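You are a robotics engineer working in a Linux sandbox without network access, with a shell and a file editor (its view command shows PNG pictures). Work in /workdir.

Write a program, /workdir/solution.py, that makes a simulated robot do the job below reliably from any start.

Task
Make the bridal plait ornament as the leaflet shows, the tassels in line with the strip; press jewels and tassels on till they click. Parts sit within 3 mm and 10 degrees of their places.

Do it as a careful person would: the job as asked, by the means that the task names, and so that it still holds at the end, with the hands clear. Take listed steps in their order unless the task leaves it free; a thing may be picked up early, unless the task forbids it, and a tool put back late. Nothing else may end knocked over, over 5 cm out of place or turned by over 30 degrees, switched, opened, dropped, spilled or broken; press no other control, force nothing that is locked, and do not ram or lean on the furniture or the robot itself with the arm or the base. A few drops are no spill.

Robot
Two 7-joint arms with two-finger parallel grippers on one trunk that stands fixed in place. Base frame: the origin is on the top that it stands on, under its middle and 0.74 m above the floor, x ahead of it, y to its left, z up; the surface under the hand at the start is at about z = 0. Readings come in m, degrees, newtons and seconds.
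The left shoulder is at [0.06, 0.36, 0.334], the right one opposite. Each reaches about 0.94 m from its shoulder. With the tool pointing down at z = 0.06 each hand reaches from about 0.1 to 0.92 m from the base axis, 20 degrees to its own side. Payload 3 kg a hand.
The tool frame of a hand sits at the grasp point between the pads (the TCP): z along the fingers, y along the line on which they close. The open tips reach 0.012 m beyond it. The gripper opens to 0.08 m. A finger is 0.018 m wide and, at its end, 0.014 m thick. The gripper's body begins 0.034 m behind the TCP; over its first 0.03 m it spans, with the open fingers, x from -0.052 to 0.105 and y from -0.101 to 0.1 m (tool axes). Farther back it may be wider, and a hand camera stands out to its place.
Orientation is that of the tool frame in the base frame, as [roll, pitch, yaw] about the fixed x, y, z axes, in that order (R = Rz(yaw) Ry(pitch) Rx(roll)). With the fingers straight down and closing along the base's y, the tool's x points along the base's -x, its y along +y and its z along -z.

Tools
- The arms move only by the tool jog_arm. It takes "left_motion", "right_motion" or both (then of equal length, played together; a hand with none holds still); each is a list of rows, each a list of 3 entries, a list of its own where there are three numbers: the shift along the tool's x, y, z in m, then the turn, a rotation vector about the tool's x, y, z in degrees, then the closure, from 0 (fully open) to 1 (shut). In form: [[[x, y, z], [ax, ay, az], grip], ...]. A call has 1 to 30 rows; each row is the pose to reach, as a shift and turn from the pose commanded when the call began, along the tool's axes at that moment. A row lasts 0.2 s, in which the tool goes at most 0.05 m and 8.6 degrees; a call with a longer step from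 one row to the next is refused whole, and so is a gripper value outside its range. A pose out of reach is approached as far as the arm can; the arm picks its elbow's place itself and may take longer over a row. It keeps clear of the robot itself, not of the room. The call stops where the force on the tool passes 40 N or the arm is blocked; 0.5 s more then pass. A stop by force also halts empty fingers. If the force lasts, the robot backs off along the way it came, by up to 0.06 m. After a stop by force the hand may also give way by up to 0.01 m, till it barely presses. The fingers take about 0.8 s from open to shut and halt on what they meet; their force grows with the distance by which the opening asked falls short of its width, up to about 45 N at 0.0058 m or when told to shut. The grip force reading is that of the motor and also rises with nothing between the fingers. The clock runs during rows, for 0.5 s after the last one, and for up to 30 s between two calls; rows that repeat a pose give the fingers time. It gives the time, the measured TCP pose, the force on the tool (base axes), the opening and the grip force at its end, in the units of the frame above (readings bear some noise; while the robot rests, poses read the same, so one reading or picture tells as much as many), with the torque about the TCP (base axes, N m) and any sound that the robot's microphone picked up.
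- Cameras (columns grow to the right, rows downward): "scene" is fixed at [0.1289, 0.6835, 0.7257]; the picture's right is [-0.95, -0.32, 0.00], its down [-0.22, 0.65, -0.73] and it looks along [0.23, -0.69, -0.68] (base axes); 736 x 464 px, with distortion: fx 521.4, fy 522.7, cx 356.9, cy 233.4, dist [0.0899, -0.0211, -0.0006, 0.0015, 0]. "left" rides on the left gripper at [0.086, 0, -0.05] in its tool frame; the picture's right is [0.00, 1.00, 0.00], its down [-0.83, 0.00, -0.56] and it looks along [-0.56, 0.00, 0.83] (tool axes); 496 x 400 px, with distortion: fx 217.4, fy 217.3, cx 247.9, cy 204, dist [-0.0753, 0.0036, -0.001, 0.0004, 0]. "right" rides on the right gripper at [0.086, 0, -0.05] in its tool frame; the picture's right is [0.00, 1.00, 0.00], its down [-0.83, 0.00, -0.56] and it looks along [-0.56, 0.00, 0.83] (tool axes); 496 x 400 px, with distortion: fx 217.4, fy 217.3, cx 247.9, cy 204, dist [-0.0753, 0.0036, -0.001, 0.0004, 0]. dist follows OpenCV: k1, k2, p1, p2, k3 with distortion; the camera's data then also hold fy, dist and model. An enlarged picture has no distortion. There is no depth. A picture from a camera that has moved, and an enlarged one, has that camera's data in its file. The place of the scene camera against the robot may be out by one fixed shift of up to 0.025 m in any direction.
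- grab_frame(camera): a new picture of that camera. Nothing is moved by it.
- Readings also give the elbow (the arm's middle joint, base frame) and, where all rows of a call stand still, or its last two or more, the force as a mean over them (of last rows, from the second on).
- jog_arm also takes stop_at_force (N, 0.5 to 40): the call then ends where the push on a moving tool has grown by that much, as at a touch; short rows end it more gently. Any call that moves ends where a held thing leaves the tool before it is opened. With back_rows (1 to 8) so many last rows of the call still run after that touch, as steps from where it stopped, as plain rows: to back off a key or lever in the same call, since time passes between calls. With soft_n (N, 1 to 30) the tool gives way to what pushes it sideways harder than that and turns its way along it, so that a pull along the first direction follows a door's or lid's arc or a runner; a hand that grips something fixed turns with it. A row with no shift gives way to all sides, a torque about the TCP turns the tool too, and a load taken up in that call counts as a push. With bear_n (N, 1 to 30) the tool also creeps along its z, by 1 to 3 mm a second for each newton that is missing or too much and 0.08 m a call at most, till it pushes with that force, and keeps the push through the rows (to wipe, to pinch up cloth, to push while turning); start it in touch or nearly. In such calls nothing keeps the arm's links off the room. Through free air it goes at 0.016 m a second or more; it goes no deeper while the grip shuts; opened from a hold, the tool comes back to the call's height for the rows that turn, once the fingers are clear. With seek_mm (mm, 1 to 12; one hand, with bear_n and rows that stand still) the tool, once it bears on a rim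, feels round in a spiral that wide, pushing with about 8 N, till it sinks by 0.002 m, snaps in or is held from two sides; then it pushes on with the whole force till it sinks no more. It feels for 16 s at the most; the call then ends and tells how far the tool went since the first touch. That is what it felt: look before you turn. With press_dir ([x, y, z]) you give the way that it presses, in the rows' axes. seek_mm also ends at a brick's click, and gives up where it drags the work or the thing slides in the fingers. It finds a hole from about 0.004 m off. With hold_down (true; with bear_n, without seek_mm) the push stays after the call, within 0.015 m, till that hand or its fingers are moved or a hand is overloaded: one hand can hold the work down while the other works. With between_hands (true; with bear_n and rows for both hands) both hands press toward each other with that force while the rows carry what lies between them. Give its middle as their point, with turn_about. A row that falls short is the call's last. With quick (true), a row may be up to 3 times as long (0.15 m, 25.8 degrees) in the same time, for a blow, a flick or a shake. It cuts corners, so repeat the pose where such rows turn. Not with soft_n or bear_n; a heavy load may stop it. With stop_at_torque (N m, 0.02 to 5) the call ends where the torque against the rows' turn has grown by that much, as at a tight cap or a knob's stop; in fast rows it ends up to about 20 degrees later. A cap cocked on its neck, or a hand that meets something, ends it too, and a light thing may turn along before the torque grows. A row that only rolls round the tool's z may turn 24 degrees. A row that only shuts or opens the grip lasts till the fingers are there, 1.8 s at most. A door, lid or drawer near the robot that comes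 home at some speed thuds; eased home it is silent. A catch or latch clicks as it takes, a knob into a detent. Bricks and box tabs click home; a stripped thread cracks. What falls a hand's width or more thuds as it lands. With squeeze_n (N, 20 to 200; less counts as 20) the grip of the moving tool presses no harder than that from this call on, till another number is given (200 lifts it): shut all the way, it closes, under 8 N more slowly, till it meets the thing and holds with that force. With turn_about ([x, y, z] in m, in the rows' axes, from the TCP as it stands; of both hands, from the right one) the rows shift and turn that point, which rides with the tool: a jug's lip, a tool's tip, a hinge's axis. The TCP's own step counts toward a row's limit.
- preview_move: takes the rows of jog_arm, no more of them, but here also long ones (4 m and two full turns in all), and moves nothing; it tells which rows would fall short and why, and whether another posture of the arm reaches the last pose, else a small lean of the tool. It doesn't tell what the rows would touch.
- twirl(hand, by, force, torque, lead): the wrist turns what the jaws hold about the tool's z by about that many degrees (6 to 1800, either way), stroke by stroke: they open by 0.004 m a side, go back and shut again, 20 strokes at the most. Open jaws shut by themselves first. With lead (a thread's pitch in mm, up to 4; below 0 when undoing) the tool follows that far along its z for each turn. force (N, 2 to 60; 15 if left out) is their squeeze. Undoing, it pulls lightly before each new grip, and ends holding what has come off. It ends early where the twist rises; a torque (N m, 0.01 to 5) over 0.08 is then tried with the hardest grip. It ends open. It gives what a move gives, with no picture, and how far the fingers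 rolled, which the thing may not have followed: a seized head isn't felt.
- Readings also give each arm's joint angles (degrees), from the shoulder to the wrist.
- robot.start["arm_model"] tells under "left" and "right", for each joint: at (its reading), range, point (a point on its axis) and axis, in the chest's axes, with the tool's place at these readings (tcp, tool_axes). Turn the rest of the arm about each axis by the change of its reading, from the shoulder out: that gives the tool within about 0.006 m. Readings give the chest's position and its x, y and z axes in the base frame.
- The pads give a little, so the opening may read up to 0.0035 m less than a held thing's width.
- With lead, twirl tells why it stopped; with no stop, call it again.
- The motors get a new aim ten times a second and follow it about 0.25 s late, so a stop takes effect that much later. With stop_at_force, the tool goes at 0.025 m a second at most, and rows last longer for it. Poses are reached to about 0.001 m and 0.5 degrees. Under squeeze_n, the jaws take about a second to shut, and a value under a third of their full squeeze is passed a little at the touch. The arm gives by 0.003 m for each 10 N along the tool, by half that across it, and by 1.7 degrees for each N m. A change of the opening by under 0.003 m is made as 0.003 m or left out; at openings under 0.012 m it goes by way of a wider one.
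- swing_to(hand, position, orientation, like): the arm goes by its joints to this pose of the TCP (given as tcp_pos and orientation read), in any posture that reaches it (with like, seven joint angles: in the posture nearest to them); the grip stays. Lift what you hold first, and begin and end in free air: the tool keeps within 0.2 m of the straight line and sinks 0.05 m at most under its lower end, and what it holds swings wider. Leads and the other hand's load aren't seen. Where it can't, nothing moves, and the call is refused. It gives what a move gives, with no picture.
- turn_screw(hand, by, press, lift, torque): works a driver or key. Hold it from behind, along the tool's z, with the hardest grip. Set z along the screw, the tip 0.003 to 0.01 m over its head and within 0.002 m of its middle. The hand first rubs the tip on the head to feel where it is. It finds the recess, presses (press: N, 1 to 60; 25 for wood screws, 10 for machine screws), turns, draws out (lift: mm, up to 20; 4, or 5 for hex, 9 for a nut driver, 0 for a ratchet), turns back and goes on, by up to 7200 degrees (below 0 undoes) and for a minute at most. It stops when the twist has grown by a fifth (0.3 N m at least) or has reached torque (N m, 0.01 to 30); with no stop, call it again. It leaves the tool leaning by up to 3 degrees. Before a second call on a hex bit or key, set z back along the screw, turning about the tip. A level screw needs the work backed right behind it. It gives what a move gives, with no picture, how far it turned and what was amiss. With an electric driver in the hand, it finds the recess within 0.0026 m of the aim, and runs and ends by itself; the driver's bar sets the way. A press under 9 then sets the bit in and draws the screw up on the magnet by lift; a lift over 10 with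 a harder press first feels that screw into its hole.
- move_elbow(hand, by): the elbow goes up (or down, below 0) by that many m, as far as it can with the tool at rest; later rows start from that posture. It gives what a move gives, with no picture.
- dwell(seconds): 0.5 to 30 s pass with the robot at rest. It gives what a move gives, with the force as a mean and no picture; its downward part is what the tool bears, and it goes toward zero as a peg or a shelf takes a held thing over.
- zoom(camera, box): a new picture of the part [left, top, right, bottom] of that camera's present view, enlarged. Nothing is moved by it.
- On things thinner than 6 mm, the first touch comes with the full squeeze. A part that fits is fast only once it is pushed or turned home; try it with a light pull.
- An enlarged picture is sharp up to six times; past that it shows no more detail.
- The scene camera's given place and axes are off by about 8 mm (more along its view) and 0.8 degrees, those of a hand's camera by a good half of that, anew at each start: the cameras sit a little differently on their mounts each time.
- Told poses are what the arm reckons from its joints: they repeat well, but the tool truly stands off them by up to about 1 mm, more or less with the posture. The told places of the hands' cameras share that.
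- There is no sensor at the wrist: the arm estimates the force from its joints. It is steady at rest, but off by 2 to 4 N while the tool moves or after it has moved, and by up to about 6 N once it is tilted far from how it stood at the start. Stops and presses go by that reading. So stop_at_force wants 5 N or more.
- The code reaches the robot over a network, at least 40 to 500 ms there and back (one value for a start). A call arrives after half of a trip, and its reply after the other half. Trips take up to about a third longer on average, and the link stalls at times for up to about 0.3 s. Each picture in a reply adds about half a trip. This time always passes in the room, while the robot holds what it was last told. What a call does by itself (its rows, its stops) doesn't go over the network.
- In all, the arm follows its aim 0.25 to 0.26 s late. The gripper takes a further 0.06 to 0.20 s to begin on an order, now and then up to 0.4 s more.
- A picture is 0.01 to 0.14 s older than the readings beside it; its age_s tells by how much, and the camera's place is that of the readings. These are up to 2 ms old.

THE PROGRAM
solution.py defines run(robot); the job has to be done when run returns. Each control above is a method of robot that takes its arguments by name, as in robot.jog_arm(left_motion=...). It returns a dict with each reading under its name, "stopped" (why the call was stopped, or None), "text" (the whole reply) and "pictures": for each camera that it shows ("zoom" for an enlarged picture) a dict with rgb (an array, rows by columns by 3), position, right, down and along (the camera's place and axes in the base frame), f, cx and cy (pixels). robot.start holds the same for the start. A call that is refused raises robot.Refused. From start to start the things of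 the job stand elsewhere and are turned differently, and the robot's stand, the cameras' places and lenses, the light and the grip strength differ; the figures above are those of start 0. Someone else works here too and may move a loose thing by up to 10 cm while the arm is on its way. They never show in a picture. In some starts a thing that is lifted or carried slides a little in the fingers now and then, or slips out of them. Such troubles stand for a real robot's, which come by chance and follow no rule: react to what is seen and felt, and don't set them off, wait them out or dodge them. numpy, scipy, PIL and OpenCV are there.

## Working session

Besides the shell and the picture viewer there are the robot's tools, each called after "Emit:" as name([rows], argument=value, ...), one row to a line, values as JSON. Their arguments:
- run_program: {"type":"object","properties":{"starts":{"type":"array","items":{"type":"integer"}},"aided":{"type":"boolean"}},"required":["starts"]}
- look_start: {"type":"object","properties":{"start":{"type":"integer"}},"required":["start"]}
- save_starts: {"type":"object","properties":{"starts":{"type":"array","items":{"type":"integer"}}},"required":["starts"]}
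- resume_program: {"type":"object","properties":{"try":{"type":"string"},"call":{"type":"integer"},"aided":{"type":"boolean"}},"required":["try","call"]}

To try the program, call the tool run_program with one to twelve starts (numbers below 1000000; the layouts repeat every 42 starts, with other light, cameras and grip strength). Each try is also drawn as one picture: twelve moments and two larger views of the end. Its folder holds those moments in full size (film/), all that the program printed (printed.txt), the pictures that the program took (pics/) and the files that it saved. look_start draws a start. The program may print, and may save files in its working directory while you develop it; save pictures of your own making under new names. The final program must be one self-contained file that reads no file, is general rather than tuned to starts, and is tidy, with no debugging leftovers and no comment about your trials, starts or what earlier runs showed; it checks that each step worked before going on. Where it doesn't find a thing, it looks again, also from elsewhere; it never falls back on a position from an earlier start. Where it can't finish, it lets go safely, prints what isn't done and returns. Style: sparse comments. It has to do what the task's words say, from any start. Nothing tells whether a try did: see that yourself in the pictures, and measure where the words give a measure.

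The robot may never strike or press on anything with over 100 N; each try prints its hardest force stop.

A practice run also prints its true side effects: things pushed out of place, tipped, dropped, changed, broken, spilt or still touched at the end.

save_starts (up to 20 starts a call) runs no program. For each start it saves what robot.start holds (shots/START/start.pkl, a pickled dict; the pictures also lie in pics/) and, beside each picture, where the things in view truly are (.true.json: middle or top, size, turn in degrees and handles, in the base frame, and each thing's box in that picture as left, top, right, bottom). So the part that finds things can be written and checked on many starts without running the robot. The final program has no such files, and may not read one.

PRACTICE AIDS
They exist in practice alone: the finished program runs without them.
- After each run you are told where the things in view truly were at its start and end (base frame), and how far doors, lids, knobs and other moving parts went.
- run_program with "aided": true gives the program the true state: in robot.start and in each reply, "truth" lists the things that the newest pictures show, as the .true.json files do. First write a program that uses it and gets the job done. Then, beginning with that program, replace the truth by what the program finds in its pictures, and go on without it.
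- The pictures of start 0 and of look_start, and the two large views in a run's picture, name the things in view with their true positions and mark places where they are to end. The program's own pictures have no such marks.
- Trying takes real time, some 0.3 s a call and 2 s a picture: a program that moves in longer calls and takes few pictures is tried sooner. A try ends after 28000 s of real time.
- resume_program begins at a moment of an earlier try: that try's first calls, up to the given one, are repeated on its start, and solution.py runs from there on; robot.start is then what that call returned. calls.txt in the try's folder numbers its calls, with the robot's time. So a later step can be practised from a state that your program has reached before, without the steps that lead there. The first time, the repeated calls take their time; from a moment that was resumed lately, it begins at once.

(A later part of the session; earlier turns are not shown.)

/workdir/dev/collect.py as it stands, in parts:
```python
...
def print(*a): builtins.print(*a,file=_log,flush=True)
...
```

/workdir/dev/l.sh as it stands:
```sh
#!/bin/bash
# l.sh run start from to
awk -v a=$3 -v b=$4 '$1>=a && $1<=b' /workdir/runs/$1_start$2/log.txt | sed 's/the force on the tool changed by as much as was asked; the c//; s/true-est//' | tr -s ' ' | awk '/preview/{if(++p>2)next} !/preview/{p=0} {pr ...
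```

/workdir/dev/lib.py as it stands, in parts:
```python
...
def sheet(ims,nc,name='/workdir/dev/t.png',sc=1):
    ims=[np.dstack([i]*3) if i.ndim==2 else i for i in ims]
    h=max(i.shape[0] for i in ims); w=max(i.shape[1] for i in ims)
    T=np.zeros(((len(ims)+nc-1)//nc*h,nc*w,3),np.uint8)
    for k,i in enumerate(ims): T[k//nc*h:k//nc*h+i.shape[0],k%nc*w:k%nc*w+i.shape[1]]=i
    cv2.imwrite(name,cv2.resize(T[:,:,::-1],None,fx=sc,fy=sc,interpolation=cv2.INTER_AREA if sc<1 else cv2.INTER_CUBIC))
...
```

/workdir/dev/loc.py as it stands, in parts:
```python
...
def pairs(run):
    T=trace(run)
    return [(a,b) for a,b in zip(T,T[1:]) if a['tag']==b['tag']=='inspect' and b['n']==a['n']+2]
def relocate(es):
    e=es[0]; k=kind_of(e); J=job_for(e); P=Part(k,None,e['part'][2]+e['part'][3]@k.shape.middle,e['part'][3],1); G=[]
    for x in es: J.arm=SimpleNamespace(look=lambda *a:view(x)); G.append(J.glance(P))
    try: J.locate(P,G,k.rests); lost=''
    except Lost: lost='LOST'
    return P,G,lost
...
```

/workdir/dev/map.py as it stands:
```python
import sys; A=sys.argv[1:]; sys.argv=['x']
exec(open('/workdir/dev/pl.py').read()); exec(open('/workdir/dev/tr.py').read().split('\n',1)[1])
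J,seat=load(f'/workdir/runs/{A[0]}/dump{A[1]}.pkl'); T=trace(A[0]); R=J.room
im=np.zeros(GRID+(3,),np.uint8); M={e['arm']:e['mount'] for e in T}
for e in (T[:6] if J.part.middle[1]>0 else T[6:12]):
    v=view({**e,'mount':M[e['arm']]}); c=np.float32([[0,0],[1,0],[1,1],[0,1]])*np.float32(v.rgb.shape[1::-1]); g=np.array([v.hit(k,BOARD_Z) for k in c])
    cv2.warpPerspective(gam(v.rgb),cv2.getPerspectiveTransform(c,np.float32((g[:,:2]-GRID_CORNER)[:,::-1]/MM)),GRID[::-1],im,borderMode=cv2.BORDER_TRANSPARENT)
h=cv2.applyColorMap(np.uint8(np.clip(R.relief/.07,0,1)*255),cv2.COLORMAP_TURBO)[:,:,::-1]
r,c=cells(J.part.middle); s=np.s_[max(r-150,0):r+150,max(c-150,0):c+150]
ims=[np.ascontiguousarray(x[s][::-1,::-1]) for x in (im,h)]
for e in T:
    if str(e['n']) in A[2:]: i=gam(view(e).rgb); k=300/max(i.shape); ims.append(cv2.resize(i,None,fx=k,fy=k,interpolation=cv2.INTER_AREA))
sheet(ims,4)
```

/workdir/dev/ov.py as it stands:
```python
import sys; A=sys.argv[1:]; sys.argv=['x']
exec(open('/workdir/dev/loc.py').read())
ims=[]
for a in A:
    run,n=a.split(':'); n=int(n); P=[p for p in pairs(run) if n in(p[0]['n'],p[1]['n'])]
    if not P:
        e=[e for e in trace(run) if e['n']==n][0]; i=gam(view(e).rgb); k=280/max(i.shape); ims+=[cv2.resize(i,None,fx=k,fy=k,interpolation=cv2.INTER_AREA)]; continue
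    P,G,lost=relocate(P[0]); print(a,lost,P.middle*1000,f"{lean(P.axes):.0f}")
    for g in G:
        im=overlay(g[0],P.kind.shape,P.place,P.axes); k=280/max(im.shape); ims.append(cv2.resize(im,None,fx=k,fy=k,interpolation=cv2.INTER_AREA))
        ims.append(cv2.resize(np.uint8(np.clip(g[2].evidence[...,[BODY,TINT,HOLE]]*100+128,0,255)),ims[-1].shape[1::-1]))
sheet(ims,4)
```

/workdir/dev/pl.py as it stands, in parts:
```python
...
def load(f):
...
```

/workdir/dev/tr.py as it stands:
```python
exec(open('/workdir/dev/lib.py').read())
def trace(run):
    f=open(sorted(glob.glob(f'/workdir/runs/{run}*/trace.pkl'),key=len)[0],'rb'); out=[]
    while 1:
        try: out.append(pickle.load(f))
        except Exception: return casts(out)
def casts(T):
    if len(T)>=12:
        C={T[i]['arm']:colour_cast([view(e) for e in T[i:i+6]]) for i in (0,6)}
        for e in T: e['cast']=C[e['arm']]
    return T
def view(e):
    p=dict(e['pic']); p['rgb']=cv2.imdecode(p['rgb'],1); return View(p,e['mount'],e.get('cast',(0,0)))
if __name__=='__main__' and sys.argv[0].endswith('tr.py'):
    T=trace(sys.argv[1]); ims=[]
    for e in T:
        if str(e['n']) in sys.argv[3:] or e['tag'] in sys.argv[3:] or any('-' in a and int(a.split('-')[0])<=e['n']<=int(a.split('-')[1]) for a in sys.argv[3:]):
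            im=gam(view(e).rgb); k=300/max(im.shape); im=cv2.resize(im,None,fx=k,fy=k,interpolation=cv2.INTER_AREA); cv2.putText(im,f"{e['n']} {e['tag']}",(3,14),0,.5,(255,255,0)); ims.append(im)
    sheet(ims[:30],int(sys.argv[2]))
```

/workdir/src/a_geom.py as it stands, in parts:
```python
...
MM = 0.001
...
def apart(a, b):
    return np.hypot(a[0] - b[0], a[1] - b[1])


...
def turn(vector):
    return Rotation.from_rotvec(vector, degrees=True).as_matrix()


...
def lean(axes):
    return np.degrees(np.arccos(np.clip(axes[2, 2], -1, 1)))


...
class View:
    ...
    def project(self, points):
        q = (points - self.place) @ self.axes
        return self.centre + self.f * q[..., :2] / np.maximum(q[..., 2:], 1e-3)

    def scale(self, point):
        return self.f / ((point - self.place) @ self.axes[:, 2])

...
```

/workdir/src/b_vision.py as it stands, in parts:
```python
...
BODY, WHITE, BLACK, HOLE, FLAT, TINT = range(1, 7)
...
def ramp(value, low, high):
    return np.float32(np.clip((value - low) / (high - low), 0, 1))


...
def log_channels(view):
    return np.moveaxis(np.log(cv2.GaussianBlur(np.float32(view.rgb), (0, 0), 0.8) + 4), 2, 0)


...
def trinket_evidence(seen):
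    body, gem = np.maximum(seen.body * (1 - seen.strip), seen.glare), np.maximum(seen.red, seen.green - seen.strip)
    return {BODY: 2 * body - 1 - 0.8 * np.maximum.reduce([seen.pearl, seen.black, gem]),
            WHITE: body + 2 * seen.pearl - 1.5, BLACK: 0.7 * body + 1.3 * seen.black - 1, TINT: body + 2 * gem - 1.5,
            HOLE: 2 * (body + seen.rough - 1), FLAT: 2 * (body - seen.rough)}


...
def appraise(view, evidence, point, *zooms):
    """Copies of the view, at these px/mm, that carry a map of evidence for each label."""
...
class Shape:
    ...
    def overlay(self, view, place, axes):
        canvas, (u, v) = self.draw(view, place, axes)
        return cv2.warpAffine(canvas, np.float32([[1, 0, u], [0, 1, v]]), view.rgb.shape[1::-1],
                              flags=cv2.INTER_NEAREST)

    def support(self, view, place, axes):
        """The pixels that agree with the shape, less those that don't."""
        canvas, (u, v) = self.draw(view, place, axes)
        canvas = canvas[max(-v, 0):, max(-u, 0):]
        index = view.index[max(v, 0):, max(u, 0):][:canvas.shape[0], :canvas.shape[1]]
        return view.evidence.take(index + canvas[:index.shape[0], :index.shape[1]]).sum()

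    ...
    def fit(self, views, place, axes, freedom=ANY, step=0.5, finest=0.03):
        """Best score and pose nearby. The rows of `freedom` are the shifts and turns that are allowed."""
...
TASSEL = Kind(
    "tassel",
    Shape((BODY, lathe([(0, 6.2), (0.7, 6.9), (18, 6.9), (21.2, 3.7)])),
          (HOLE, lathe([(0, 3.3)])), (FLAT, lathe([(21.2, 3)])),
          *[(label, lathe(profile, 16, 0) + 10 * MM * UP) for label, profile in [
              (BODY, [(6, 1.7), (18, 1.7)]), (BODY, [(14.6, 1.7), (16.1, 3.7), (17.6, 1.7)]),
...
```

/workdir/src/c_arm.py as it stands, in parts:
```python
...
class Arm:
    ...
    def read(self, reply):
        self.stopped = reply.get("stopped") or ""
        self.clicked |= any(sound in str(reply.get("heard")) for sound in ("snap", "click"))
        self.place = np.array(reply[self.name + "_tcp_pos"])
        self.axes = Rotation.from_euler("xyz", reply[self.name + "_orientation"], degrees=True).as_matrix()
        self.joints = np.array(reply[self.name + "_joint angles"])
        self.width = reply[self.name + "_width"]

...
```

```bash
cd /workdir && bash dev/l.sh 042 39 526 536; sed -n 526,536p runs/042_start39/calls.txt | cut -c1-200; python dev/pl.py 042_start39/dump422 042_start39/dump479 042_start39/dump579; python dev/map.py 042_start39 479 471 474 479 557 579 568
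```

```text
526 708 width 68.9 held [ 9.4 -27.5 10. ] pitch -95.9 yaw 90 j[ 57. 21. 14. 137. -12. 23. -44.]
530 718 stop [ 454. -331.6 26.6] [1.9, -1.9, 1.9]
534 725 release [ 387.2 -239.7 91.7] h300 t-25 j[ 10. 3. 5. 157. 44. 35. -146.]
526 707.9 s jog_arm
527 708.3 s preview_move
528 715.0 s jog_arm
529 716.0 s jog_arm
530 718.1 s jog_arm
531 720.2 s jog_arm
532 720.4 s preview_move
533 722.7 s jog_arm
534 724.9 s jog_arm
535 726.0 s jog_arm
536 727.2 s preview_move
tassel [213.97 114.01  14.65] lean 96 axis 138
tassel [213.91 113.3   14.62] lean 96 axis 138
tassel [ 398.45 -221.32   22.38] lean 73 axis -47
  12.5 right w68.5 [ 0. -0.  7.] [ 400. -223.   29.] h314 t-25 e[ 0.  0. 26.] -> False [ 450. -320.   17.] h270 t42 1.4s
  12.3 right w68.5 [ 0. -0.  7.] [ 401. -224.   29.] h314 t-33 e[ 0.  0. 26.] -> False [ 450. -320.   17.] h270 t42 1.4s
  12.7 right w68.5 [ 0. -0.  7.] [ 399. -222.   29.] h314 t-15 e[ 0.  0. 26.] -> False [ 455. -322.   16.] h210 t52 1.5s
  14.0 right w68.5 [-1.  0.  8.] [ 402. -225.   28.] h134 t52 e[ 0.  0. 26.] -> False [ 450. -322.   18.] h90 t-15 1.7s
  14.8 right w68.5 [0. 0. 7.] [ 398. -221.   29.] h314 t0 e[ 0.  0. 26.] -> False [ 455. -322.   16.] h210 t52 1.7s
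  14.1 left w68.5 [-0. -0.  7.] [ 401. -223.   29.] h134 t30 e[ 0.  0. 26.] -> False [ 452. -321.   17.] h60 t-33 1.7s
```

View /workdir/dev/t.png

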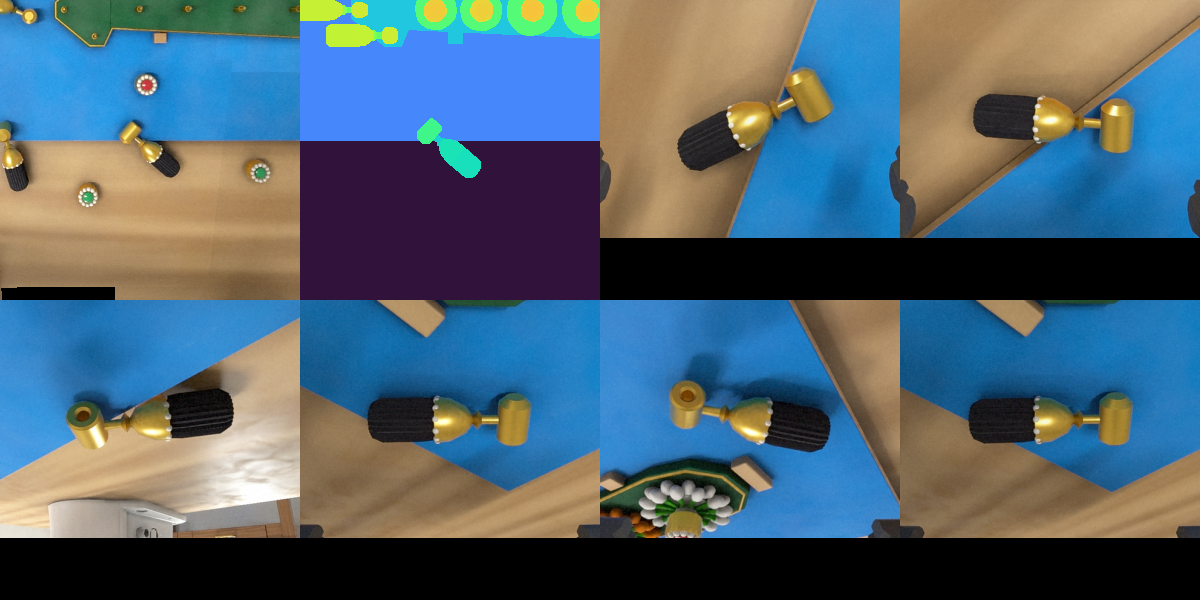

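```bash
cd /workdir && cat dev/loc.py && python dev/ov.py 042_start39:557 042_start33:498 041_start36:246
```

```text
exec(open('/workdir/dev/tr.py').read())
def kind_of(e): return min((k for k in (JEWEL,TASSEL,SMALL,MEDIUM,LARGE) if k.name==e['part'][0]),key=lambda k:abs(k.shape.radius-e['part'][1]))
def job_for(e):
    J=Job.__new__(Job); J.room=Room([]); J.room.origin,J.room.heading=e['strip']; J.room.tall=J.room.cloth=np.zeros(GRID,np.float32); J.room.refresh(); return J
def pairs(run):
    T=trace(run)
    return [(a,b) for a,b in zip(T,T[1:]) if a['tag']==b['tag']=='inspect' and b['n']==a['n']+2]
def relocate(es):
    e=es[0]; k=kind_of(e); J=job_for(e); P=Part(k,None,e['part'][2]+e['part'][3]@k.shape.middle,e['part'][3],1); G=[]
    for x in es: J.arm=SimpleNamespace(look=lambda *a:view(x)); G.append(J.glance(P))
    try: J.locate(P,G,k.rests); lost=''
    except Lost: lost='LOST'
    return P,G,lost
if sys.argv[0].endswith('loc.py'):
    ims=[]
    for run in sys.argv[1].split(','):
      for es in pairs(run):
        e=es[0]
        if e['part'][0]!=sys.argv[2] or (sys.argv[3:] and str(e['n']) not in sys.argv[3:]): continue
        t0=time.time(); P,G,lost=relocate(es)
        t=min((t for t in e['truth'] if P.kind.name in t['name']),key=lambda t:np.linalg.norm(t['centre']-P.middle),default=dict(centre=np.zeros(3),tilt=0))
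        print(run,e['n'],lost,((t['centre']-P.middle)*1000).round(1),f"lean {lean(P.axes):.0f}/{t['tilt']}",[round(float(P.kind.shape.likeness(g[2],P.place,P.axes)),2) for g in G],f"{time.time()-t0:.1f}s")
        for g in G:
            im=overlay(g[0],P.kind.shape,P.place,P.axes); k=300/max(im.shape); ims.append(cv2.resize(im,None,fx=k,fy=k,interpolation=cv2.INTER_AREA))
            if len(sys.argv)>3: ims.append(cv2.resize(np.uint8(np.clip(g[2].evidence[...,[BODY,TINT,HOLE]]*100+128,0,255)),ims[-1].shape[1::-1]))
    sheet(ims[:24],4 if len(sys.argv)>3 else 6)
042_start39:557  [ 398.15 -221.38   22.5 ] 71
042_start33:498  [281.93  40.55  22.01] 73
```

View /workdir/dev/t.png

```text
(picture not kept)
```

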